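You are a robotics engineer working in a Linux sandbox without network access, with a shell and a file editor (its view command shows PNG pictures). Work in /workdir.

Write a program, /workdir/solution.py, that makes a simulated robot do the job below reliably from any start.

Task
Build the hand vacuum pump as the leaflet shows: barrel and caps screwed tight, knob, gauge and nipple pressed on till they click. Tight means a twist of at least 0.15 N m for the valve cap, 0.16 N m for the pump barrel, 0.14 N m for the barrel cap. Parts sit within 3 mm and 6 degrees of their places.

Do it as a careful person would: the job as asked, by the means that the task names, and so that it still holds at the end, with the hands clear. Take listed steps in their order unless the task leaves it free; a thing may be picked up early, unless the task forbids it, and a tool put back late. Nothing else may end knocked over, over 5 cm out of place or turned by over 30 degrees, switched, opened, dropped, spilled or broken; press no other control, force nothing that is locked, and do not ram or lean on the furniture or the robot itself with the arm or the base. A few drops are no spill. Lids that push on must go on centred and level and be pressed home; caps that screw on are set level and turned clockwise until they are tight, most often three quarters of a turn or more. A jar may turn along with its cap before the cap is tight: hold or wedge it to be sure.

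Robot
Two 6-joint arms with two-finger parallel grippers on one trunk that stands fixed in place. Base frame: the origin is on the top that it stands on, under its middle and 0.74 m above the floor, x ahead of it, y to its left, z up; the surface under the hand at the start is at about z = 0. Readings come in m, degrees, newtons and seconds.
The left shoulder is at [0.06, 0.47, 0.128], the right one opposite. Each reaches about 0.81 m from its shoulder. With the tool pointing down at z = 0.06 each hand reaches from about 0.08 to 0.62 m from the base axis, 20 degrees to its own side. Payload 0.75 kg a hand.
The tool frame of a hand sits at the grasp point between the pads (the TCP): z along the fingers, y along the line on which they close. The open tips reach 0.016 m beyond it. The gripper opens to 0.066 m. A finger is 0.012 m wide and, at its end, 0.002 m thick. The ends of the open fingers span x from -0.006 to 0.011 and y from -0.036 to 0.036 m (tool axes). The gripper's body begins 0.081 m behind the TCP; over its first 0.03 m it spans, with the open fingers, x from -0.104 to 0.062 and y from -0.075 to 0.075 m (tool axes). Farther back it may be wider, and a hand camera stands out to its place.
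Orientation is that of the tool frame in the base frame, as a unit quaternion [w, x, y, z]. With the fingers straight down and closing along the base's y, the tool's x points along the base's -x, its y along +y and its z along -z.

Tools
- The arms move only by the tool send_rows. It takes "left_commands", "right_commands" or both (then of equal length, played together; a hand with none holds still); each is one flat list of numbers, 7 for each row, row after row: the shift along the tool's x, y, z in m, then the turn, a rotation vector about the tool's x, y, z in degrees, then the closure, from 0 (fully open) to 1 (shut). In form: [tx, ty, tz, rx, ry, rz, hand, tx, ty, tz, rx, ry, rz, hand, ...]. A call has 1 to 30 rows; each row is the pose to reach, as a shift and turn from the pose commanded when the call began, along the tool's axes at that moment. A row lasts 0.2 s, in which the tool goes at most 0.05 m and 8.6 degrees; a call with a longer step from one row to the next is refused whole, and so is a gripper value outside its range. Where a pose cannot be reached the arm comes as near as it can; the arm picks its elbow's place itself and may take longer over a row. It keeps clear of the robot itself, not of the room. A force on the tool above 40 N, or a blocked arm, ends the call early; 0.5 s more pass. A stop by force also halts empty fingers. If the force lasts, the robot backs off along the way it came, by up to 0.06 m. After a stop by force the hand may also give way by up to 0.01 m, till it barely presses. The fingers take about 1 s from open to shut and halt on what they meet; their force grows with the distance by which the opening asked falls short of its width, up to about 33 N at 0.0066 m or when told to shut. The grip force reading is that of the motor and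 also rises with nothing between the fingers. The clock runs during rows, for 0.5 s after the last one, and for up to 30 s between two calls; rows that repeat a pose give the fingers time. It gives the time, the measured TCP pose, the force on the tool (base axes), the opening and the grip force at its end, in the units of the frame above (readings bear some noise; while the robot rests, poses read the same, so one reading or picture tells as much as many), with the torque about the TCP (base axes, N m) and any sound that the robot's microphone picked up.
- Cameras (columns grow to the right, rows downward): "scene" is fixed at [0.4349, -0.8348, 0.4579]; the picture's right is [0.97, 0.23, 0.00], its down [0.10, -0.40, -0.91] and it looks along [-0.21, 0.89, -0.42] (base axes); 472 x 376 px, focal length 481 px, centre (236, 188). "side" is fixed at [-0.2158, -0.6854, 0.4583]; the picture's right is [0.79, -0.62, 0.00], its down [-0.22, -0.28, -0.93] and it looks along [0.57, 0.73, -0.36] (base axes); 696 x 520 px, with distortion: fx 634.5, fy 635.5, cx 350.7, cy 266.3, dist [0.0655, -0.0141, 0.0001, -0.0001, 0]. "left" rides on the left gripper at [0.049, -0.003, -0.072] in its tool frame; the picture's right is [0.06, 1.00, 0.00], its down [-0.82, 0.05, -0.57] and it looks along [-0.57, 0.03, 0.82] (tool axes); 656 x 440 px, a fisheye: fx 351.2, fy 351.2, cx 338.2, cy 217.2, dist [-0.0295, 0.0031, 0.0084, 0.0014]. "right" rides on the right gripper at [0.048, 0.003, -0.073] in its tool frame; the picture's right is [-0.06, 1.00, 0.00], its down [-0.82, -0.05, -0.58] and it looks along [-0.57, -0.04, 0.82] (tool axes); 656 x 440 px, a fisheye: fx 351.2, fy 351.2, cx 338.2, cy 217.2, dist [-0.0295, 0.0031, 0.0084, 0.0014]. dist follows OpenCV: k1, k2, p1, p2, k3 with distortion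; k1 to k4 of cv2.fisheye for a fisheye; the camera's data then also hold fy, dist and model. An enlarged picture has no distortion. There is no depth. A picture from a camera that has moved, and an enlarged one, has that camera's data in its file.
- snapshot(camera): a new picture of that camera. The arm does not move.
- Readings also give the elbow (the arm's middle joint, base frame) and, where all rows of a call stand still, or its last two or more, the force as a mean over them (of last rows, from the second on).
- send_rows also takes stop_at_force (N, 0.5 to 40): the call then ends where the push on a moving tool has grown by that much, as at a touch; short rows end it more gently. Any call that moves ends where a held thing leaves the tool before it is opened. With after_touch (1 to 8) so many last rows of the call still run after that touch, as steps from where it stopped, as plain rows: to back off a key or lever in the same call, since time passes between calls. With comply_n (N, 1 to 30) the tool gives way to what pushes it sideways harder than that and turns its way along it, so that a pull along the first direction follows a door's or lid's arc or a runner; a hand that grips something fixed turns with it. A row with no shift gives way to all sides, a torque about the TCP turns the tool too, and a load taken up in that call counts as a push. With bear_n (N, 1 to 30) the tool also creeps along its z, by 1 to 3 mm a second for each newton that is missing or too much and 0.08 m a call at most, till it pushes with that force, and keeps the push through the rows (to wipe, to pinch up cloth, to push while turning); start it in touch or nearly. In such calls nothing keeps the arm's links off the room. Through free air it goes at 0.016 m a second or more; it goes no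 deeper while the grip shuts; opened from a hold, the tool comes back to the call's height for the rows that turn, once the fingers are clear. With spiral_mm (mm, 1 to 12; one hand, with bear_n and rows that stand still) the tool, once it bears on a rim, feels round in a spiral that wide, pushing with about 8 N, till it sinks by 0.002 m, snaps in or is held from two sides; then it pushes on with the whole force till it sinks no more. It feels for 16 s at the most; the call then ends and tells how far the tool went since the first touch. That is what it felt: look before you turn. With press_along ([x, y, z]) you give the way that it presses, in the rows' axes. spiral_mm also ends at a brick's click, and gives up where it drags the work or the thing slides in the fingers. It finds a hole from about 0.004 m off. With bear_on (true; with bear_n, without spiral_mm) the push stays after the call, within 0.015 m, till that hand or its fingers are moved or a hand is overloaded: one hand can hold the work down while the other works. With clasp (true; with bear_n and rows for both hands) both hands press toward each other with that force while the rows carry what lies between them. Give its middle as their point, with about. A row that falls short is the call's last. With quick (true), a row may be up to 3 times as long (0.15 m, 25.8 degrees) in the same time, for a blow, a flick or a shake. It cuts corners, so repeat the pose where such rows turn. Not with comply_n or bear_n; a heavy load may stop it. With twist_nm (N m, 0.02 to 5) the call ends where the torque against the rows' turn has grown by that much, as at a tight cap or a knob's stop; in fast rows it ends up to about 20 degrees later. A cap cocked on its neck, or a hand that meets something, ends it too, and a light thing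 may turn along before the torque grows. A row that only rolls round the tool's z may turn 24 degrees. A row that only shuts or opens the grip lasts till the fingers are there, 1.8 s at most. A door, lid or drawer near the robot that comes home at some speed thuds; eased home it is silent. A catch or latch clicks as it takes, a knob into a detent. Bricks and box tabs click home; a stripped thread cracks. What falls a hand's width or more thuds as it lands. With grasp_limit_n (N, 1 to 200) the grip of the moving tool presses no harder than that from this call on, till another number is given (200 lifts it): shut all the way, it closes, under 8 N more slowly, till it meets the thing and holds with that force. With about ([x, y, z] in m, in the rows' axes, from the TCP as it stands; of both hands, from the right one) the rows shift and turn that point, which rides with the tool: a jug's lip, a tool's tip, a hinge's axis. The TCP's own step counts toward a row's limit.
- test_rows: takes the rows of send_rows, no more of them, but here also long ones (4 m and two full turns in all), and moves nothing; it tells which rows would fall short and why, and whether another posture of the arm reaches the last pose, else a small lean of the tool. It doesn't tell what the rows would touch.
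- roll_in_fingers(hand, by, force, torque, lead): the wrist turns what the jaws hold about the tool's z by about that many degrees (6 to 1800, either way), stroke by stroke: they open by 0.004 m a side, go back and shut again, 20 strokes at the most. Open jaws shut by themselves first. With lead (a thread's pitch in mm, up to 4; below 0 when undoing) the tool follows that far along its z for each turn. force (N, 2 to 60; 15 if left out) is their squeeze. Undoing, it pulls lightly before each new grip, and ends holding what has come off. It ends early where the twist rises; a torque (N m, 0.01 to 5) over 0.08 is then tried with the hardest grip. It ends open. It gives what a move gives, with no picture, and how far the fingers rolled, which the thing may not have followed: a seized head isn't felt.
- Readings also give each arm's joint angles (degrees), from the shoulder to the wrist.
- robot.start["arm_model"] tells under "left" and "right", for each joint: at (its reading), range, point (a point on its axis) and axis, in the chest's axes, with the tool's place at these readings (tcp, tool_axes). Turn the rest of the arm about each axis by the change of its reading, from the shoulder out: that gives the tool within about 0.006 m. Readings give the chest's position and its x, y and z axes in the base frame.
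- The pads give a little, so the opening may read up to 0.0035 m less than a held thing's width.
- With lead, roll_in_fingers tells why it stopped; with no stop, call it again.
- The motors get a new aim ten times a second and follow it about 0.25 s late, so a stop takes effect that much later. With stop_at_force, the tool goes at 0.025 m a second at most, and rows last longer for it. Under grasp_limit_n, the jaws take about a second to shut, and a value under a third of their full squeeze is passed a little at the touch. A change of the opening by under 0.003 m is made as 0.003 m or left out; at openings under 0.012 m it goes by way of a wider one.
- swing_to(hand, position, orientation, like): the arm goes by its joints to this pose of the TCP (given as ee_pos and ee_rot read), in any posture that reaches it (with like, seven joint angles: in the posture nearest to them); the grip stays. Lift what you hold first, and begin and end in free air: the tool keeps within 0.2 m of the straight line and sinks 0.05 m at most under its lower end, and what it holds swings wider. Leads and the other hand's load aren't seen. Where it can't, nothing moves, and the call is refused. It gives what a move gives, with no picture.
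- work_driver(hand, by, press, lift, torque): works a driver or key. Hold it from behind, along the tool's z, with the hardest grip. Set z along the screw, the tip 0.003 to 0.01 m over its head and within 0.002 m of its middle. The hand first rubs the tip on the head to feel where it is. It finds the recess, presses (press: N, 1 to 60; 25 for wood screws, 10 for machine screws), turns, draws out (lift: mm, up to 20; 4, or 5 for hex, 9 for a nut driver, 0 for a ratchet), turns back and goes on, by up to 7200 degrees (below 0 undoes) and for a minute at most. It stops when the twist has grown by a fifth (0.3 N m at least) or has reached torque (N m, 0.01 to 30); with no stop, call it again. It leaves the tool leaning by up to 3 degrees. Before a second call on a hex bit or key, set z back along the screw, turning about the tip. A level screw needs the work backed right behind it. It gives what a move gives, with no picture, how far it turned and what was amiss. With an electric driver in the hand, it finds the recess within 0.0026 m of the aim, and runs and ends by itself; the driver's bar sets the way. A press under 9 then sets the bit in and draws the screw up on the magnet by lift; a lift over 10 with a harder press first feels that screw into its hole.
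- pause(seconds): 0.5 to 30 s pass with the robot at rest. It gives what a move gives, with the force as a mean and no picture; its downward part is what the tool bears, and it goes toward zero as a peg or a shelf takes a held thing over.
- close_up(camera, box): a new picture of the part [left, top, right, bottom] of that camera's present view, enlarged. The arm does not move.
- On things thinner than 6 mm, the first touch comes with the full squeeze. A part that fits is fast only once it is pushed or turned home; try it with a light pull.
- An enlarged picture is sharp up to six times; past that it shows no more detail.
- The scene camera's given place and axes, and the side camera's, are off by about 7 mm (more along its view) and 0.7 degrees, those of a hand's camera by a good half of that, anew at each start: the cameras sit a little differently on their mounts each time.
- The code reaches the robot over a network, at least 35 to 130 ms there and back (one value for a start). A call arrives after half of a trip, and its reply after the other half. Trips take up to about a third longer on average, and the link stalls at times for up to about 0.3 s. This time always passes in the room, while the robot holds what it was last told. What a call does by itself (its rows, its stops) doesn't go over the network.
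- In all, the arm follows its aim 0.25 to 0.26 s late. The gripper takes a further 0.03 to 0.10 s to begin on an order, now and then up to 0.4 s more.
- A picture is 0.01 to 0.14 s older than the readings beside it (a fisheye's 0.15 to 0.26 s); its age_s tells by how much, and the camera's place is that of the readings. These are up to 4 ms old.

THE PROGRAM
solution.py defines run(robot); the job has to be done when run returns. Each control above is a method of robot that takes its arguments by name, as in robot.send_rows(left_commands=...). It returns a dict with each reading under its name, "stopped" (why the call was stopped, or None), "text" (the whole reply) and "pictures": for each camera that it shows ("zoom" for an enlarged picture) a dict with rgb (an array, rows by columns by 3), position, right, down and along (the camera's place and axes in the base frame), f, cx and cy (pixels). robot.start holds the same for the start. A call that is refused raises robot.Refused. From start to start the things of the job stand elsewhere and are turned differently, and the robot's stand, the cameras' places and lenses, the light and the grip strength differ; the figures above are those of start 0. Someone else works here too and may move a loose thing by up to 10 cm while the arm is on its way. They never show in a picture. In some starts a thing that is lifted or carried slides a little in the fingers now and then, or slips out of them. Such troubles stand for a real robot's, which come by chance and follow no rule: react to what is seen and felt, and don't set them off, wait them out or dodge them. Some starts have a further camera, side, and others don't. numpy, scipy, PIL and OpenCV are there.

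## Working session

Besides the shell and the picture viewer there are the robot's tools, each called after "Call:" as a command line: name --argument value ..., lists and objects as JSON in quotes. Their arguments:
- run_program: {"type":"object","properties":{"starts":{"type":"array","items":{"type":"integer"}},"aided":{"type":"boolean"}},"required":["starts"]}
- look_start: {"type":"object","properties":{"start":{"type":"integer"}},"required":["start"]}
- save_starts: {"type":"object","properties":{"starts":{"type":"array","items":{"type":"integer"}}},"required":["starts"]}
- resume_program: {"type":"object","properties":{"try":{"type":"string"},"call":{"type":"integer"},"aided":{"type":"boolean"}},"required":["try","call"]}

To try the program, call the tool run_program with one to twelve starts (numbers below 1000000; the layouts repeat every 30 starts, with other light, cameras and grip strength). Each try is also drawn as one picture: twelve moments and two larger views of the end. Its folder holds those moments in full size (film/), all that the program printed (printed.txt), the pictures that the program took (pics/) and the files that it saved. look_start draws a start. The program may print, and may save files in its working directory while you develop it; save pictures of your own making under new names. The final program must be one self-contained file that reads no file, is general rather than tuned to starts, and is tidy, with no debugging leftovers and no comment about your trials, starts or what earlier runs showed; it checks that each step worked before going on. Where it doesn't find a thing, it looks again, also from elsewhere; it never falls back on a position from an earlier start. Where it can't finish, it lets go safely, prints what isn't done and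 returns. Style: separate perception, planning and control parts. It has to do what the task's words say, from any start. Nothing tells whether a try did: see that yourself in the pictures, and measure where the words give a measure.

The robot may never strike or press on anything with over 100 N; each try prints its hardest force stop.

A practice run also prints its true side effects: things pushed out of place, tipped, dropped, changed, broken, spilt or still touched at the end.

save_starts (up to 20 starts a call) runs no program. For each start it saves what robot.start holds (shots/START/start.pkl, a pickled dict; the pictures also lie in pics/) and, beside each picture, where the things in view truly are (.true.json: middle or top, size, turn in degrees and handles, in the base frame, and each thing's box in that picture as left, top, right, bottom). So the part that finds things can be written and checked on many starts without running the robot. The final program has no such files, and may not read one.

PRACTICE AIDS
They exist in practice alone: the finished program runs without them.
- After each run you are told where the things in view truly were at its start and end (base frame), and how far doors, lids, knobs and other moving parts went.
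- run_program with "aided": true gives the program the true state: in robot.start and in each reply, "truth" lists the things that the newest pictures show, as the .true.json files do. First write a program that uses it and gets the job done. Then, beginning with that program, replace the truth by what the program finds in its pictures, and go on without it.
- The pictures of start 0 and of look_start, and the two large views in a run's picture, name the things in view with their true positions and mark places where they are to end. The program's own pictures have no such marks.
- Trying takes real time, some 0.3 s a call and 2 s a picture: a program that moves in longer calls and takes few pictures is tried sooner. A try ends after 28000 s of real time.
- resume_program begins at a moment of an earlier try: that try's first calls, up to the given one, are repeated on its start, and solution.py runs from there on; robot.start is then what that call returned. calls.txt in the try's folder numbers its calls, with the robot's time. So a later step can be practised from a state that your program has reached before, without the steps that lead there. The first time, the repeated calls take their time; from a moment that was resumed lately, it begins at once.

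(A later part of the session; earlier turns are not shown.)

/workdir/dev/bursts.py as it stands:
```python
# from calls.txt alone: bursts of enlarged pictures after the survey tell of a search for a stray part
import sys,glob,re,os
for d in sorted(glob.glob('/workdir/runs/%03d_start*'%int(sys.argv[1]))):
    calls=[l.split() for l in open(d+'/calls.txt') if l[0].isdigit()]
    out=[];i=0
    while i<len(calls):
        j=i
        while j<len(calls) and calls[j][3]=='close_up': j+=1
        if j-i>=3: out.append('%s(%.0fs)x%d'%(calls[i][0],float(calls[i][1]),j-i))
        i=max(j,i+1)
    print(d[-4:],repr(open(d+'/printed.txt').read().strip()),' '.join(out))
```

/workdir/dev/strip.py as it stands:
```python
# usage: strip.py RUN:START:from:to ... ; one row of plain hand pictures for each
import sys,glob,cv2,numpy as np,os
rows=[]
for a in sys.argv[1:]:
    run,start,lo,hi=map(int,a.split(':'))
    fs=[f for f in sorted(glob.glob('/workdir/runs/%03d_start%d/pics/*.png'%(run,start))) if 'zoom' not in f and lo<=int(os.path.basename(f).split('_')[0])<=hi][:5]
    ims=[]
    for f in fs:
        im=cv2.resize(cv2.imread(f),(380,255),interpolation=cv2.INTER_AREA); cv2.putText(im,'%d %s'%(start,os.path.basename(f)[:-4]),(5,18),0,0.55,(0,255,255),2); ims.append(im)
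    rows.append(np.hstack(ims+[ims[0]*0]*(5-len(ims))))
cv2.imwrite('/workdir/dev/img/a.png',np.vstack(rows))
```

View /workdir/runs/044_start1027/film.png

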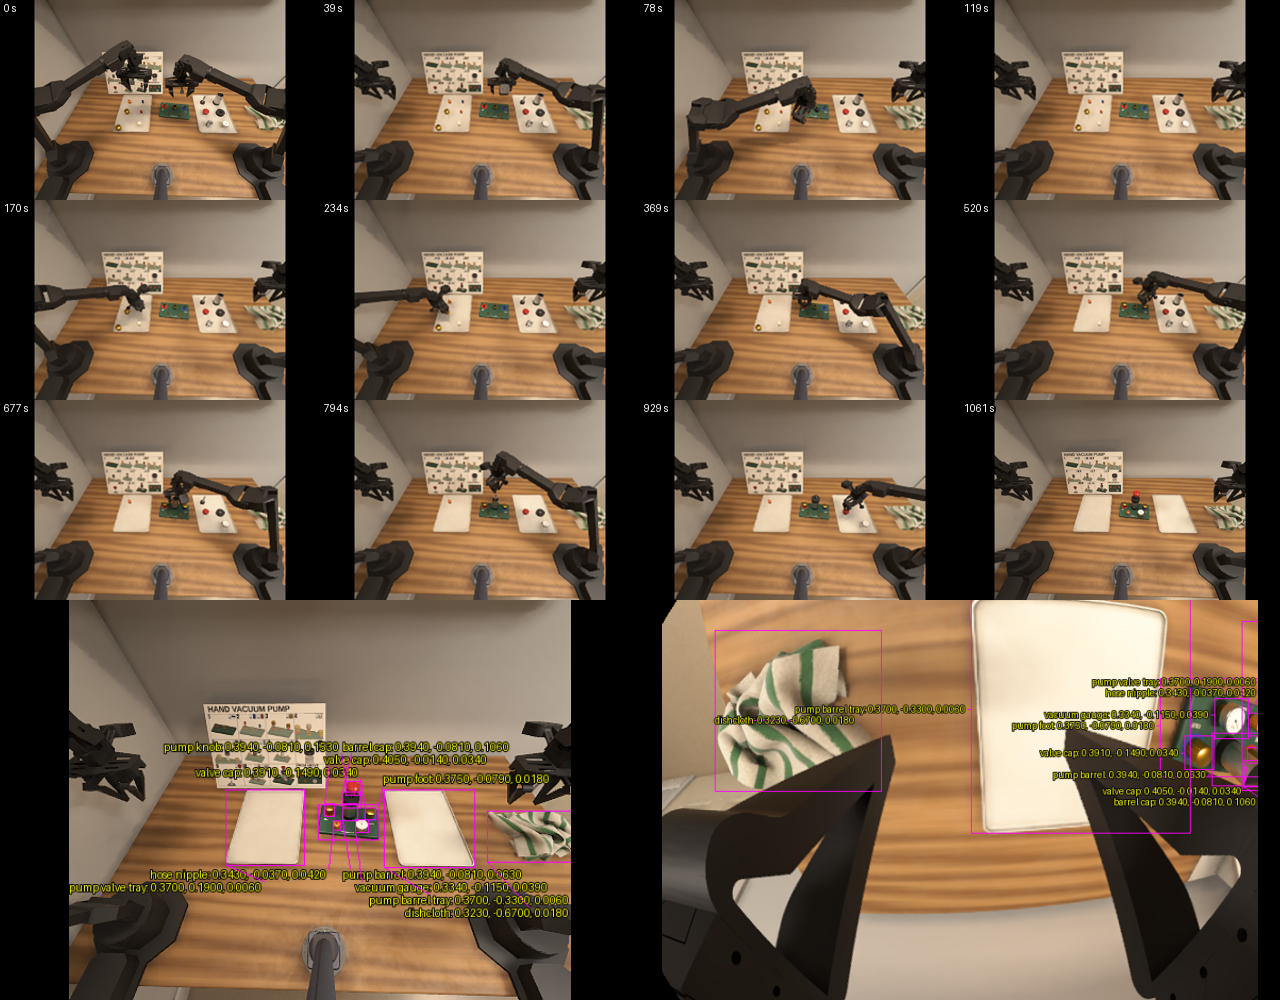

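Call:
run_program --starts '[1033,1034,1035,1036,1037,1038,1039,1040,1041]' --aided false

```text
start 1033: the program ran to its end; ended at 1095 s after 710 calls; force stops 0; side effects: none; picture: runs/045_start1033/film.png
truly, at the start (base frame, m): pump foot middle [0.353, -0.054, 0.018], turned -163.0 degrees; air filter middle [0.22, 0.192, 0.017], turned -90.0 degrees; inlet valve middle [0.308, 0.192, 0.017], turned -90.0 degrees; outlet valve middle [0.396, 0.192, 0.017], turned -90.0 degrees; piston spring middle [0.22, -0.232, 0.025], turned -90.0 degrees; piston middle [0.396, -0.232, 0.041], turned -90.0 degrees; valve cap middle [0.257, 0.315, 0.019], turned -144.0 degrees; valve cap middle [0.308, 0.288, 0.019], turned -90.0 degrees; pump barrel middle [0.396, -0.328, 0.049], turned -90.0 degrees; barrel cap middle [0.308, -0.328, 0.014], turned -90.0 degrees; pump knob middle [0.308, -0.232, 0.021], turned -90.0 degrees; vacuum gauge middle [0.22, -0.328, 0.019], turned -90.0 degrees; hose nipple middle [0.396, 0.288, 0.021], turned -90.0 degrees; pump valve tray middle [0.32, 0.24, 0.006], turned -90.0 degrees; hand pump leaflet middle [0.585, 0.237, 0.133], turned -90.0 degrees; pump barrel tray middle [0.32, -0.28, 0.006], turned -90.0 degrees
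truly, at the end (base frame, m): pump foot middle [0.353, -0.055, 0.018], turned -163.0 degrees; air filter middle [0.359, -0.073, 0.031], turned -71.0 degrees; inlet valve middle [0.425, -0.056, 0.031], turned -77.0 degrees; outlet valve middle [0.295, -0.097, 0.031], turned -99.0 degrees; piston spring middle [0.359, -0.073, 0.055], turned -72.0 degrees; piston middle [0.358, -0.073, 0.113], turned -50.0 degrees; valve cap middle [0.295, -0.097, 0.034], turned -150.0 degrees; valve cap middle [0.425, -0.056, 0.034], turned -173.0 degrees; pump barrel middle [0.359, -0.073, 0.063], turned -14.0 degrees; barrel cap middle [0.359, -0.073, 0.106], turned -55.0 degrees; pump knob middle [0.358, -0.073, 0.153], turned -57.0 degrees; vacuum gauge middle [0.304, -0.031, 0.039], turned 1.0 degrees; hose nipple middle [0.378, -0.008, 0.042], turned 62.0 degrees; dishcloth middle [0.273, -0.62, 0.018], its own corners [[0.263, -0.533, 0.003], [0.205, -0.656, 0.001], [0.315, -0.716, 0.001], [0.358, -0.506, 0.001]], 29% lying open; pump barrel tray middle [0.32, -0.28, 0.006], turned -90.0 degrees; pump valve tray middle [0.32, 0.24, 0.006], turned -90.0 degrees

start 1034: the program ran to its end; ended at 1067 s after 684 calls; force stops 0; side effects: none; picture: runs/045_start1034/film.png
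truly, at the start (base frame, m): pump foot middle [0.348, 0.085, 0.018], turned 87.0 degrees; air filter middle [0.25, 0.265, 0.017], turned -89.0 degrees; inlet valve middle [0.338, 0.266, 0.017], turned -89.0 degrees; outlet valve middle [0.426, 0.267, 0.017], turned -89.0 degrees; piston spring middle [0.27, -0.132, 0.025], turned -90.0 degrees; piston middle [0.446, -0.132, 0.041], turned -90.0 degrees; valve cap middle [0.283, 0.498, 0.015], turned 25.0 degrees; valve cap middle [0.337, 0.362, 0.019], turned -89.0 degrees; pump barrel middle [0.446, -0.228, 0.049], turned -90.0 degrees; barrel cap middle [0.358, -0.228, 0.014], turned -90.0 degrees; pump knob middle [0.358, -0.132, 0.021], turned -90.0 degrees; vacuum gauge middle [0.27, -0.228, 0.019], turned -90.0 degrees; hose nipple middle [0.425, 0.363, 0.021], turned -89.0 degrees; dishcloth middle [0.322, -0.521, 0.018], its own corners [[0.313, -0.433, 0.003], [0.255, -0.556, 0.001], [0.365, -0.616, 0.001], [0.408, -0.407, 0.001]], 29% lying open; pump valve tray middle [0.35, 0.314, 0.006], turned -89.0 degrees; hand pump leaflet middle [0.625, 0.372, 0.133], turned -89.0 degrees
truly, at the end (base frame, m): pump foot middle [0.347, 0.085, 0.018], turned 87.0 degrees; air filter middle [0.328, 0.086, 0.031], turned -87.0 degrees; inlet valve middle [0.32, 0.018, 0.031], turned -15.0 degrees; outlet valve middle [0.328, 0.154, 0.031], turned -140.0 degrees; piston spring middle [0.328, 0.085, 0.055], turned -92.0 degrees; piston middle [0.328, 0.086, 0.113], turned -73.0 degrees; valve cap middle [0.328, 0.154, 0.034], turned -97.0 degrees; valve cap middle [0.32, 0.019, 0.034], turned -125.0 degrees; pump barrel middle [0.328, 0.086, 0.063], turned -66.0 degrees; barrel cap middle [0.328, 0.086, 0.106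], turned 118.0 degrees; pump knob middle [0.327, 0.085, 0.153], turned 143.0 degrees; vacuum gauge middle [0.386, 0.123, 0.039], turned -153.0 degrees; hose nipple middle [0.382, 0.045, 0.042], turned 122.0 degrees; dishcloth middle [0.322, -0.521, 0.018], its own corners [[0.313, -0.433, 0.003], [0.255, -0.556, 0.001], [0.365, -0.616, 0.001], [0.408, -0.407, 0.001]], 29% lying open; pump valve tray middle [0.35, 0.314, 0.006], turned -89.0 degrees; pump barrel tray middle [0.37, -0.18, 0.006], turned -90.0 degrees

start 1035: the program ran to its end; ended at 1076 s after 714 calls; force stops 0; side effects: none; picture: runs/045_start1035/film.png
truly, at the start (base frame, m): pump foot middle [0.38, -0.081, 0.018], turned -156.0 degrees; air filter middle [0.27, 0.142, 0.017], turned -90.0 degrees; inlet valve middle [0.358, 0.142, 0.017], turned -90.0 degrees; outlet valve middle [0.446, 0.142, 0.017], turned -90.0 degrees; piston spring middle [0.263, -0.29, 0.025], turned -89.0 degrees; piston middle [0.439, -0.287, 0.041], turned -89.0 degrees; valve cap middle [0.154, 0.21, 0.015], turned -113.0 degrees; valve cap middle [0.358, 0.238, 0.019], turned -90.0 degrees; pump barrel middle [0.44, -0.383, 0.049], turned -89.0 degrees; barrel cap middle [0.352, -0.384, 0.014], turned -89.0 degrees; pump knob middle [0.351, -0.288, 0.021], turned -89.0 degrees; vacuum gauge middle [0.264, -0.385, 0.019], turned -89.0 degrees; hose nipple middle [0.446, 0.238, 0.021], turned -90.0 degrees; pump valve tray middle [0.37, 0.19, 0.006], turned -90.0 degrees; pump barrel tray middle [0.363, -0.336, 0.006], turned -89.0 degrees; hand pump leaflet middle [0.627, 0.21, 0.133], turned -90.0 degrees
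truly, at the end (base frame, m): pump foot middle [0.38, -0.081, 0.018], turned -156.0 degrees; air filter middle [0.388, -0.099, 0.031], turned -103.0 degrees; inlet valve middle [0.452, -0.076, 0.031], turned -67.0 degrees; piston spring middle [0.388, -0.1, 0.055], turned -103.0 degrees; piston middle [0.388, -0.099, 0.113], turned -38.0 degrees; valve cap middle [0.327, -0.129, 0.034], turned -53.0 degrees; valve cap middle [0.452, -0.075, 0.034], turned -92.0 degrees; pump barrel middle [0.388, -0.099, 0.063], turned -34.0 degrees; barrel cap middle [0.388, -0.099, 0.106], turned -28.0 degrees; pump knob middle [0.388, -0.099, 0.153], turned -43.0 degrees; vacuum gauge middle [0.329, -0.063, 0.039], turned 25.0 degrees; hose nipple middle [0.4, -0.032, 0.042], turned -85.0 degrees; pump barrel tray middle [0.363, -0.336, 0.006], turned -89.0 degrees; dishcloth middle [0.323, -0.67, 0.018], its own corners [[0.313, -0.583, 0.003], [0.255, -0.706, 0.001], [0.365, -0.766, 0.001], [0.408, -0.556, 0.001]], 29% lying open; pump valve tray middle [0.37, 0.19, 0.006], turned -90.0 degrees

start 1036: the program ran to its end; ended at 1082 s after 725 calls; force stops 0; side effects: none; picture: runs/045_start1036/film.png
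truly, at the start (base frame, m): pump foot middle [0.346, 0.08, 0.018], turned -89.0 degrees; air filter middle [0.27, 0.292, 0.017], turned -90.0 degrees; inlet valve middle [0.358, 0.292, 0.017], turned -90.0 degrees; outlet valve middle [0.446, 0.292, 0.017], turned -90.0 degrees; piston spring middle [0.27, -0.132, 0.025], turned -90.0 degrees; piston middle [0.446, -0.132, 0.041], turned -90.0 degrees; valve cap middle [0.309, 0.372, 0.019], turned -19.0 degrees; valve cap middle [0.358, 0.388, 0.019], turned -90.0 degrees; pump barrel middle [0.446, -0.228, 0.049], turned -90.0 degrees; barrel cap middle [0.358, -0.228, 0.014], turned -90.0 degrees; pump knob middle [0.358, -0.132, 0.021], turned -90.0 degrees; vacuum gauge middle [0.27, -0.228, 0.019], turned -90.0 degrees; hose nipple middle [0.446, 0.388, 0.021], turned -90.0 degrees; pump valve tray middle [0.37, 0.34, 0.006], turned -90.0 degrees; pump barrel tray middle [0.37, -0.18, 0.006], turned -90.0 degrees; hand pump leaflet middle [0.627, 0.36, 0.133], turned -90.0 degrees
truly, at the end (base frame, m): pump foot middle [0.346, 0.08, 0.018], turned -90.0 degrees; air filter middle [0.365, 0.08, 0.031], turned -142.0 degrees; inlet valve middle [0.368, 0.147, 0.031], turned -165.0 degrees; outlet valve middle [0.368, 0.011, 0.031], turned -51.0 degrees; piston spring middle [0.365, 0.079, 0.055], turned 30.0 degrees; piston middle [0.365, 0.08, 0.113], turned -154.0 degrees; valve cap middle [0.368, 0.148, 0.034], turned -135.0 degrees; valve cap middle [0.369, 0.012, 0.034], turned -122.0 degrees; pump barrel middle [0.365, 0.08, 0.063], turned -71.0 degrees; barrel cap middle [0.365, 0.08, 0.106], turned -112.0 degrees; pump knob middle [0.365, 0.08, 0.153], turned -18.0 degrees; vacuum gauge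 middle [0.309, 0.04, 0.039], turned 65.0 degrees; hose nipple middle [0.308, 0.118, 0.042], turned 178.0 degrees; dishcloth middle [0.322, -0.521, 0.018], its own corners [[0.313, -0.433, 0.003], [0.255, -0.556, 0.001], [0.365, -0.616, 0.001], [0.408, -0.407, 0.001]], 29% lying open; pump valve tray middle [0.37, 0.34, 0.006], turned -90.0 degrees; pump barrel tray middle [0.37, -0.18, 0.006], turned -90.0 degrees

start 1037: the program ran to its end; ended at 1207 s after 774 calls; force stops 0; side effects: none; picture: runs/045_start1037/film.png
truly, at the start (base frame, m): pump foot middle [0.38, -0.007, 0.018], turned 106.0 degrees; air filter middle [0.217, 0.191, 0.017], turned -90.0 degrees; inlet valve middle [0.305, 0.191, 0.017], turned -90.0 degrees; outlet valve middle [0.393, 0.191, 0.017], turned -90.0 degrees; piston spring middle [0.22, -0.232, 0.025], turned -90.0 degrees; piston middle [0.396, -0.232, 0.041], turned -90.0 degrees; valve cap middle [0.194, 0.281, 0.019], turned 143.0 degrees; valve cap middle [0.305, 0.287, 0.019], turned -90.0 degrees; pump barrel middle [0.396, -0.328, 0.049], turned -90.0 degrees; barrel cap middle [0.308, -0.328, 0.014], turned -90.0 degrees; pump knob middle [0.308, -0.232, 0.021], turned -90.0 degrees; vacuum gauge middle [0.22, -0.328, 0.019], turned -90.0 degrees; hose nipple middle [0.393, 0.287, 0.021], turned -90.0 degrees; pump valve tray middle [0.317, 0.239, 0.006], turned -90.0 degrees; pump barrel tray middle [0.32, -0.28, 0.006], turned -90.0 degrees; hand pump leaflet middle [0.577, 0.26, 0.133], turned -90.0 degrees
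truly, at the end (base frame, m): pump foot middle [0.379, -0.007, 0.018], turned 106.0 degrees; air filter middle [0.362, -0.012, 0.031], turned -58.0 degrees; inlet valve middle [0.376, -0.078, 0.031], turned 49.0 degrees; outlet valve middle [0.338, 0.052, 0.031], turned -107.0 degrees; piston spring middle [0.361, -0.013, 0.055], turned -120.0 degrees; piston middle [0.361, -0.012, 0.113], turned -89.0 degrees; valve cap middle [0.338, 0.052, 0.034], turned 174.0 degrees; valve cap middle [0.376, -0.078, 0.034], turned 20.0 degrees; pump barrel middle [0.361, -0.012, 0.063], turned -54.0 degrees; barrel cap middle [0.361, -0.012, 0.106], turned -97.0 degrees; pump knob middle [0.361, -0.012, 0.153], turned -87.0 degrees; vacuum gauge middle [0.404, 0.042, 0.039], turned -136.0 degrees; hose nipple middle [0.425, -0.033, 0.042], turned 167.0 degrees; dishcloth middle [0.273, -0.62, 0.018], its own corners [[0.263, -0.533, 0.003], [0.205, -0.656, 0.001], [0.315, -0.716, 0.001], [0.358, -0.506, 0.001]], 29% lying open; pump barrel tray middle [0.32, -0.28, 0.006], turned -90.0 degrees; pump valve tray middle [0.317, 0.239, 0.006], turned -90.0 degrees

start 1038: the program ran to its end; ended at 1124 s after 753 calls; force stops 0; side effects: none; picture: runs/045_start1038/film.png
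truly, at the start (base frame, m): pump foot middle [0.325, -0.05, 0.018], turned 117.0 degrees; air filter middle [0.263, 0.145, 0.017], turned -88.0 degrees; inlet valve middle [0.351, 0.147, 0.017], turned -88.0 degrees; outlet valve middle [0.439, 0.15, 0.017], turned -88.0 degrees; piston spring middle [0.27, -0.282, 0.025], turned -90.0 degrees; piston middle [0.446, -0.282, 0.041], turned -90.0 degrees; valve cap middle [0.23, 0.247, 0.019], turned -32.0 degrees; valve cap middle [0.349, 0.243, 0.019], turned -88.0 degrees; pump barrel middle [0.446, -0.378, 0.049], turned -90.0 degrees; barrel cap middle [0.358, -0.378, 0.014], turned -90.0 degrees; pump knob middle [0.358, -0.282, 0.021], turned -90.0 degrees; vacuum gauge middle [0.27, -0.378, 0.019], turned -90.0 degrees; hose nipple middle [0.437, 0.246, 0.021], turned -88.0 degrees; pump valve tray middle [0.362, 0.196, 0.006], turned -88.0 degrees; pump barrel tray middle [0.37, -0.33, 0.006], turned -90.0 degrees; hand pump leaflet middle [0.627, 0.21, 0.133], turned -90.0 degrees
truly, at the end (base frame, m): pump foot middle [0.325, -0.05, 0.018], turned 117.0 degrees; air filter middle [0.308, -0.058, 0.031], turned -85.0 degrees; inlet valve middle [0.336, -0.121, 0.031], turned 56.0 degrees; outlet valve middle [0.273, -0.001, 0.031], turned -105.0 degrees; piston spring middle [0.308, -0.059, 0.055], turned -104.0 degrees; piston middle [0.308, -0.059, 0.113], turned -58.0 degrees; valve cap middle [0.274, 0.0, 0.034], turned -61.0 degrees; valve cap middle [0.336, -0.121, 0.034], turned 30.0 degrees; pump barrel middle [0.308, -0.059, 0.063], turned -43.0 degrees; barrel cap middle [0.308, -0.059, 0.106], turned -81.0 degrees; pump knob middle [0.308, -0.059, 0.153], turned -84.0 degrees; vacuum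 gauge middle [0.34, 0.003, 0.039], turned 5.0 degrees; hose nipple middle [0.376, -0.067, 0.042], turned -117.0 degrees; pump barrel tray middle [0.37, -0.33, 0.006], turned -90.0 degrees; dishcloth middle [0.322, -0.671, 0.018], its own corners [[0.313, -0.583, 0.003], [0.255, -0.706, 0.001], [0.365, -0.766, 0.001], [0.408, -0.557, 0.001]], 29% lying open; pump valve tray middle [0.362, 0.196, 0.006], turned -88.0 degrees

start 1039: the program ran to its end; ended at 1071 s after 704 calls; force stops 0; side effects: none; picture: runs/045_start1039/film.png
truly, at the start (base frame, m): pump foot middle [0.314, -0.115, 0.018], turned -76.0 degrees; air filter middle [0.263, 0.088, 0.017], turned -91.0 degrees; inlet valve middle [0.351, 0.087, 0.017], turned -91.0 degrees; outlet valve middle [0.439, 0.085, 0.017], turned -91.0 degrees; piston spring middle [0.27, -0.332, 0.025], turned -90.0 degrees; piston middle [0.446, -0.332, 0.041], turned -90.0 degrees; valve cap middle [0.14, 0.135, 0.015], turned 13.0 degrees; valve cap middle [0.352, 0.183, 0.019], turned -91.0 degrees; pump barrel middle [0.446, -0.428, 0.049], turned -90.0 degrees; barrel cap middle [0.358, -0.428, 0.014], turned -90.0 degrees; pump knob middle [0.358, -0.332, 0.021], turned -90.0 degrees; vacuum gauge middle [0.27, -0.428, 0.019], turned -90.0 degrees; hose nipple middle [0.44, 0.181, 0.021], turned -91.0 degrees; pump valve tray middle [0.364, 0.134, 0.006], turned -91.0 degrees; hand pump leaflet middle [0.631, 0.158, 0.133], turned -90.0 degrees; pump barrel tray middle [0.37, -0.38, 0.006], turned -90.0 degrees
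truly, at the end (base frame, m): pump foot middle [0.314, -0.115, 0.018], turned -76.0 degrees; air filter middle [0.333, -0.11, 0.031], turned -128.0 degrees; inlet valve middle [0.319, -0.044, 0.031], turned -65.0 degrees; outlet valve middle [0.354, -0.175, 0.031], turned -32.0 degrees; piston spring middle [0.333, -0.111, 0.055], turned -61.0 degrees; piston middle [0.333, -0.111, 0.113], turned -67.0 degrees; valve cap middle [0.353, -0.175, 0.034], turned 6.0 degrees; valve cap middle [0.32, -0.043, 0.034], turned -152.0 degrees; pump barrel middle [0.332, -0.11, 0.063], turned -64.0 degrees; barrel cap middle [0.332, -0.11, 0.106], turned -65.0 degrees; pump knob middle [0.333, -0.111, 0.153], turned -73.0 degrees; vacuum gauge middle [0.288, -0.163, 0.039], turned 92.0 degrees; hose nipple middle [0.269, -0.087, 0.042], turned 156.0 degrees; pump barrel tray middle [0.37, -0.38, 0.006], turned -90.0 degrees; dishcloth middle [0.323, -0.72, 0.018], its own corners [[0.313, -0.633, 0.003], [0.255, -0.756, 0.001], [0.365, -0.816, 0.001], [0.408, -0.606, 0.001]], 29% lying open; pump valve tray middle [0.364, 0.134, 0.006], turned -91.0 degrees

start 1040: the program ran to its end; ended at 1061 s after 710 calls; force stops 0; side effects: none; picture: runs/045_start1040/film.png
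truly, at the start (base frame, m): pump foot middle [0.291, -0.002, 0.018], turned 153.0 degrees; air filter middle [0.22, 0.192, 0.017], turned -90.0 degrees; inlet valve middle [0.308, 0.192, 0.017], turned -90.0 degrees; outlet valve middle [0.396, 0.192, 0.017], turned -90.0 degrees; piston spring middle [0.22, -0.232, 0.025], turned -90.0 degrees; piston middle [0.396, -0.232, 0.041], turned -90.0 degrees; valve cap middle [0.12, 0.252, 0.015], turned -125.0 degrees; valve cap middle [0.308, 0.288, 0.019], turned -90.0 degrees; pump barrel middle [0.396, -0.328, 0.049], turned -90.0 degrees; barrel cap middle [0.308, -0.328, 0.014], turned -90.0 degrees; pump knob middle [0.308, -0.232, 0.021], turned -90.0 degrees; vacuum gauge middle [0.22, -0.328, 0.019], turned -90.0 degrees; hose nipple middle [0.396, 0.288, 0.021], turned -90.0 degrees; pump valve tray middle [0.32, 0.24, 0.006], turned -90.0 degrees; pump barrel tray middle [0.32, -0.28, 0.006], turned -90.0 degrees; hand pump leaflet middle [0.582, 0.27, 0.133], turned -90.0 degrees
truly, at the end (base frame, m): pump foot middle [0.29, -0.001, 0.018], turned 153.0 degrees; air filter middle [0.282, -0.019, 0.031], turned -55.0 degrees; inlet valve middle [0.341, -0.053, 0.031], turned 129.0 degrees; outlet valve middle [0.219, 0.008, 0.031], turned -83.0 degrees; piston spring middle [0.281, -0.019, 0.055], turned -82.0 degrees; piston middle [0.282, -0.018, 0.113], turned -62.0 degrees; valve cap middle [0.219, 0.009, 0.034], turned -118.0 degrees; valve cap middle [0.341, -0.053, 0.034], turned -163.0 degrees; pump barrel middle [0.282, -0.018, 0.063], turned -59.0 degrees; barrel cap middle [0.282, -0.018, 0.106], turned -88.0 degrees; pump knob middle [0.282, -0.018, 0.153], turned -71.0 degrees;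 vacuum gauge middle [0.271, 0.05, 0.039], turned 148.0 degrees; hose nipple middle [0.341, 0.015, 0.042], turned 9.0 degrees; dishcloth middle [0.272, -0.621, 0.018], its own corners [[0.263, -0.533, 0.003], [0.205, -0.656, 0.001], [0.315, -0.716, 0.001], [0.358, -0.507, 0.001]], 29% lying open; pump barrel tray middle [0.32, -0.28, 0.006], turned -90.0 degrees; pump valve tray middle [0.32, 0.24, 0.006], turned -90.0 degrees

start 1041: the program ran to its end; ended at 1128 s after 753 calls; force stops 0; side effects: none; picture: runs/045_start1041/film.png
truly, at the start (base frame, m): pump foot middle [0.335, -0.101, 0.018], turned 2.0 degrees; air filter middle [0.268, 0.088, 0.017], turned -90.0 degrees; inlet valve middle [0.356, 0.088, 0.017], turned -90.0 degrees; outlet valve middle [0.444, 0.088, 0.017], turned -90.0 degrees; piston spring middle [0.27, -0.332, 0.025], turned -90.0 degrees; piston middle [0.446, -0.332, 0.041], turned -90.0 degrees; valve cap middle [0.268, 0.184, 0.019], turned -90.0 degrees; valve cap middle [0.356, 0.184, 0.019], turned -90.0 degrees; pump barrel middle [0.446, -0.428, 0.049], turned -90.0 degrees; barrel cap middle [0.358, -0.428, 0.014], turned -90.0 degrees; pump knob middle [0.358, -0.332, 0.021], turned -90.0 degrees; vacuum gauge middle [0.27, -0.428, 0.019], turned -90.0 degrees; hose nipple middle [0.444, 0.184, 0.021], turned -90.0 degrees; pump valve tray middle [0.368, 0.136, 0.006], turned -90.0 degrees; hand pump leaflet middle [0.627, 0.16, 0.133], turned -90.0 degrees; pump barrel tray middle [0.37, -0.38, 0.006], turned -90.0 degrees
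truly, at the end (base frame, m): pump foot middle [0.335, -0.101, 0.018], turned 2.0 degrees; air filter middle [0.334, -0.082, 0.031], turned -82.0 degrees; inlet valve middle [0.266, -0.081, 0.031], turned -137.0 degrees; outlet valve middle [0.402, -0.076, 0.031], turned -114.0 degrees; piston spring middle [0.334, -0.083, 0.055], turned -69.0 degrees; piston middle [0.334, -0.082, 0.113], turned -66.0 degrees; valve cap middle [0.402, -0.076, 0.034], turned -130.0 degrees; valve cap middle [0.266, -0.081, 0.034], turned -149.0 degrees; pump barrel middle [0.334, -0.082, 0.063], turned -42.0 degrees; barrel cap middle [0.334, -0.082, 0.106], turned -56.0 degrees; pump knob middle [0.334, -0.082, 0.153], turned -61.0 degrees; vacuum gauge middle [0.376, -0.137, 0.039], turned -165.0 degrees; hose nipple middle [0.298, -0.14, 0.042], turned -53.0 degrees; pump barrel tray middle [0.37, -0.38, 0.006], turned -90.0 degrees; dishcloth middle [0.323, -0.72, 0.018], its own corners [[0.313, -0.633, 0.003], [0.255, -0.756, 0.001], [0.365, -0.816, 0.001], [0.408, -0.606, 0.001]], 29% lying open; pump valve tray middle [0.368, 0.136, 0.006], turned -90.0 degrees
```

```bash
cd /workdir; python3 dev/bursts.py 45; md5sum solution.py; grep -nE "open\(|pickle|imread|imwrite|truth|print\(|import " solution.py; echo; grep -nE "#.*(start [0-9]|trial|run [0-9]|debug|TODO|earlier)" solution.py; ls runs/045_start1035/pics | grep png | sed 's/.png//' | tr '\n' ' ' | sed 's/[0-9]*_zoom /z/g' | cut -c1-700; echo; for s in 1037 1038 1041; do echo $s; ls runs/045_start$s/pics | grep png | sed 's/.png//' | tr '\n' ' ' | sed 's/[0-9]*_zoom /z/g' | cut -c330-; echo; done
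```

```text
1033 '' 47(94s)x7 57(102s)x10 70(111s)x6 93(142s)x3 99(146s)x3
1034 '' 47(92s)x6 56(99s)x5 64(105s)x4
1035 '' 47(93s)x8 58(102s)x10 71(110s)x7 96(145s)x3 102(150s)x3
1036 '' 48(91s)x7 58(98s)x3 64(103s)x3 70(108s)x3 349(516s)x5 512(762s)x6
1037 '' 45(90s)x6 54(97s)x9 66(104s)x5
1038 '' 47(93s)x10 60(102s)x7 70(109s)x7 95(143s)x3 101(148s)x3 632(958s)x4 639(971s)x10
1039 '' 46(93s)x3 52(99s)x3 78(138s)x4 85(143s)x3 110(191s)x3
1040 '' 47(91s)x6 56(98s)x5 64(104s)x3 90(137s)x3 695(1040s)x3
1041 '' 46(89s)x3 52(95s)x4 69(112s)x5 84(135s)x4 91(140s)x3 171(227s)x3 177(237s)x3 187(270s)x10
9ab93c21e64babadab2e05c0df99945b  solution.py
8:import collections
9:import functools
10:import itertools
11:from dataclasses import dataclass, replace
13:import cv2
14:import numpy as np
15:from numpy.linalg import inv, norm
16:from scipy.spatial.transform import Rotation
2167:        print(f"Stopped, since {trouble}.  Not done: " + ", ".join(step.part.name for step in undone) + ".")
2171:        print(f"The hands aren't clear, since {trouble}.")

000_left 000_right 000_scene 000_side 006_right 010_right 014_right 018_right 021_right 025_right 029_right 036_left 040_left 044_left 047_left 051_left 055_left 059_left zzzzzzzz072_left zzzzzzzzzz086_left zzzzzzz097_left z102_left z108_right 112_right 115_right zzz122_right zzz132_left z136_left z146_left z151_left z163_left z168_left z172_left z183_left z187_left z199_left z204_left z209_left z220_left z224_left z236_left z242_right 293_right z299_left z303_left z314_left z318_left z330_left z336_right 372_right z377_right z381_right z390_right z395_right z406_right z411_right 429_right z434_right z438_right z449_right z453_right z464_right z469_right z473_right z485_right z489_right z506

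1037
left z167_left z177_left z181_left z194_left z200_left z204_left z215_left z219_left z232_left z239_right 274_right z281_left z285_left z294_left z299_left z312_left z317_left 355_left z360_left z364_left z373_left z378_left z389_left z395_right 417_right z422_right z427_right z437_right z441_right z450_right z456_right z460_right z471_right z475_right z492_right z497_right 530_right z535_right z539_right z550_right z554_right z574_right z579_right z583_right z592_right z597_right z612_right z617_right 663_right z668_right z672_right z682_right z686_right z703_left z707_left z719_left z733_right z738_right z748_right z752_right z770_right z774_right z785_right z799_left z803_left z813_left z817_left z

1038
168_left z172_left z182_left z186_left z199_left z205_left z209_left z220_left z224_left z237_left z244_right 278_right z284_left z289_left z298_left z302_left z316_left z321_left 355_left z360_left z364_left z374_left z378_left z387_left z394_right 411_right z416_right z421_right z431_right z435_right z446_right z452_right z456_right z467_right z471_right z488_right z493_right 524_right z529_right z533_right z545_right z549_right z564_right z569_right z574_right z583_right z587_right z603_right z608_right 639_right z644_right z648_right z659_right z663_right z679_left z684_left zzzz691_left zzzzzzzzzz706_left z710_left z721_left z725_left z746_right z750_right z760_right z774_left z779_left z789_left z793_left z

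1041
z160_left z170_left z174_left z187_left z193_left z198_left zzz205_left zzz212_left 217_right zzzzzzzzzz233_left z238_left z247_left z252_left z264_left z271_right 306_right z312_left z316_left z327_left z331_left z345_left z351_right 384_right z391_left z395_left z404_left z408_left z419_left z425_right 446_right z451_right z455_right z465_right z470_right z480_right z485_right z489_right z501_right z505_right z520_right z525_right 556_right z561_right z565_right z577_right z581_right z599_right z604_right z608_right z618_right z622_right z636_right z641_right 673_right z678_right z682_right z692_right z696_right z712_left z716_left z726_left z740_right z744_right z755_right z759_right z777_right z781_right z791_right z796_right z
```

```bash
cd /workdir; python3 dev/strip.py 45:1035:168:220 45:1038:679:721 45:1041:193:233 45:1037:703:738 45:1036:372:410; for s in 1036; do ls runs/045_start$s/pics | grep png | sed 's/.png//' | tr '\n' ' ' | sed 's/[0-9]*_zoom /z/g' | cut -c450-; done
```

```text
t z327_left z331_left z340_left z345_left z355_left z360_left 380_left z385_left z391_right zzzzz400_right z404_right z415_right z419_right z430_right z436_right z440_right z451_right z456_right z464_right z480_right z487_left 518_left z524_right z528_right z540_right z544_right z561_right zzzzzz572_left 593_left z599_right z603_right z613_right z617_right z632_right z638_left 669_left z675_right z679_right z689_right z693_right z710_left z714_left z724_left z728_left z748_right z752_right z762_right z766_right z
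```

View /workdir/dev/img/a.png

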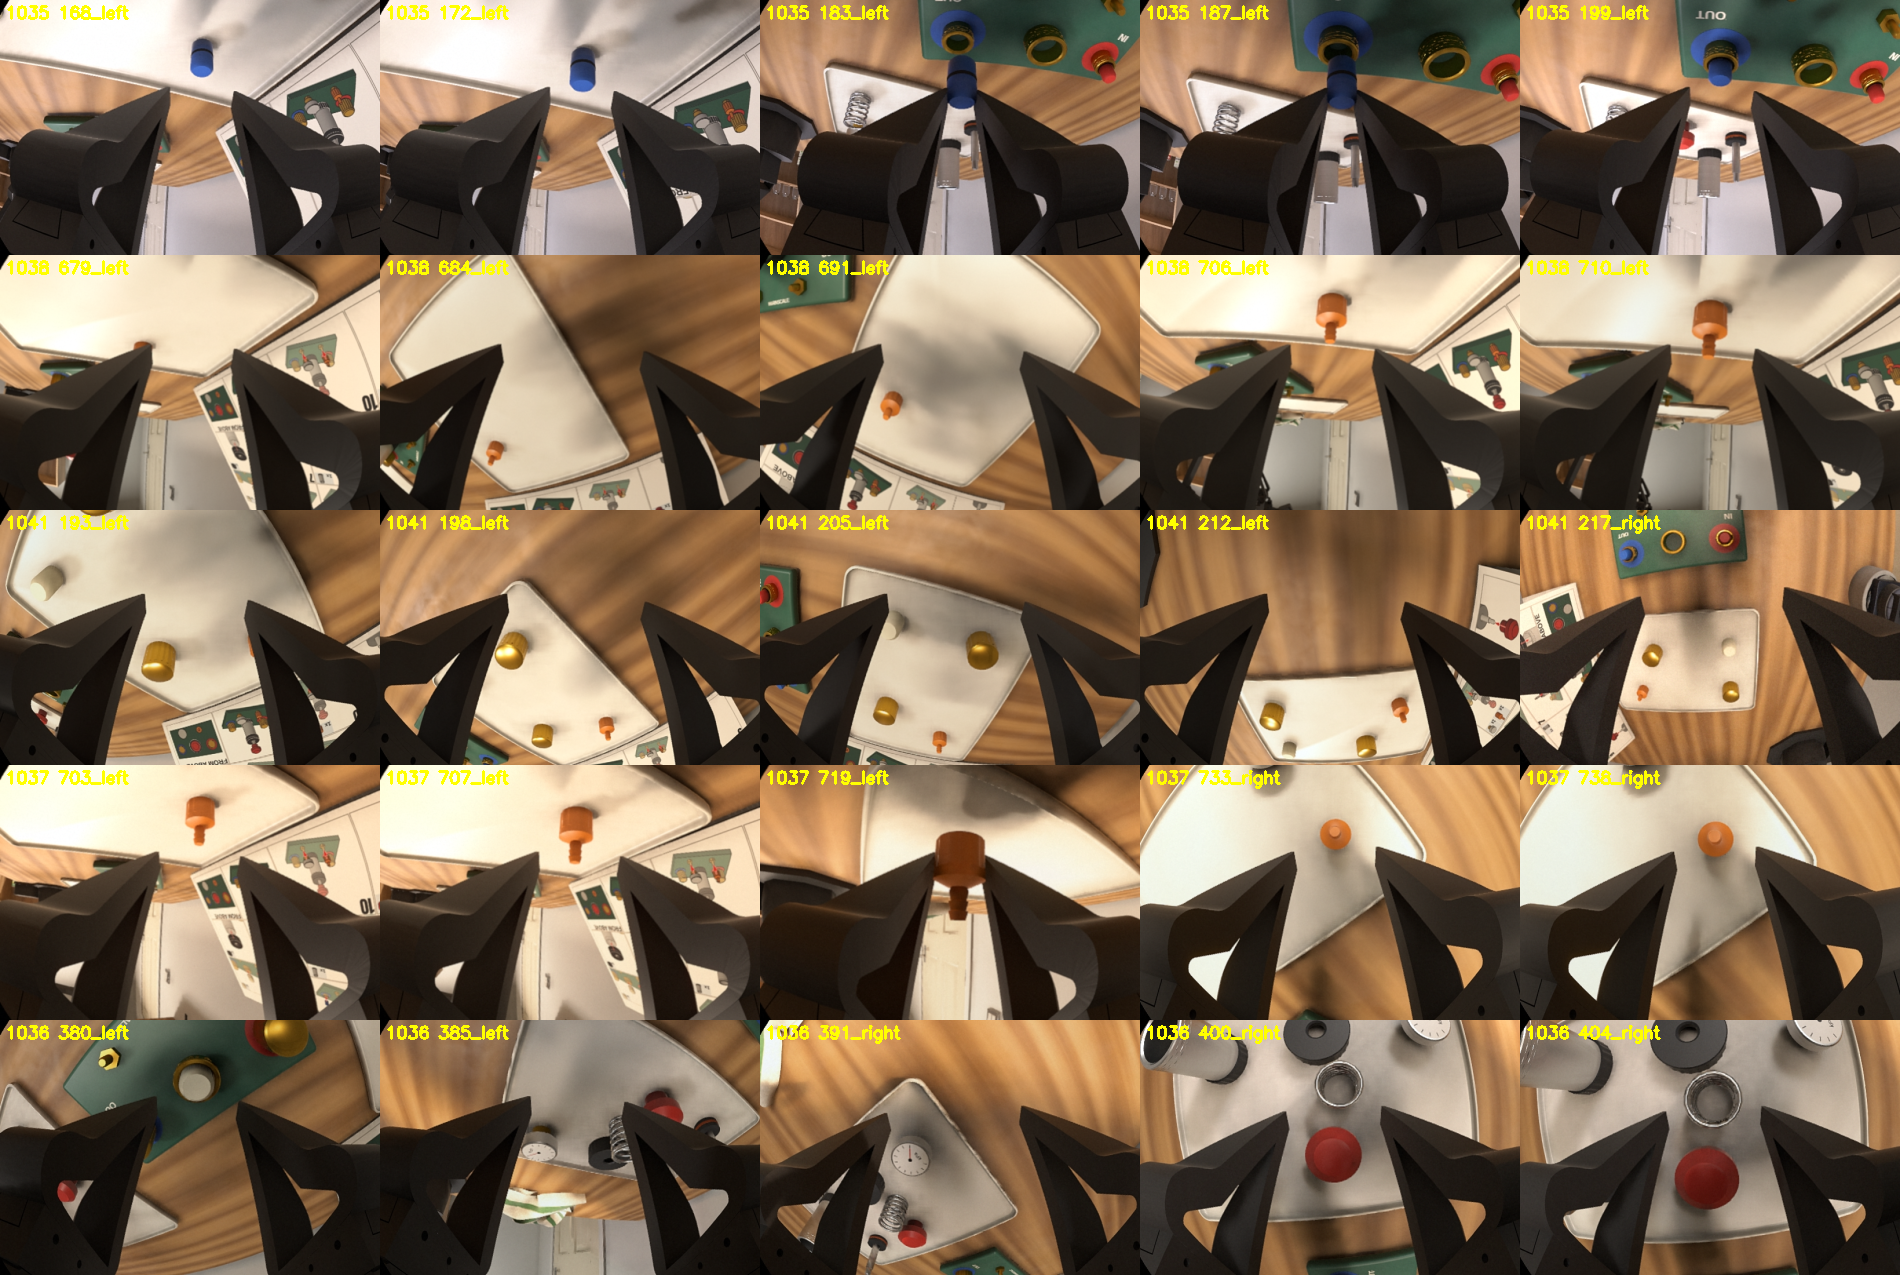

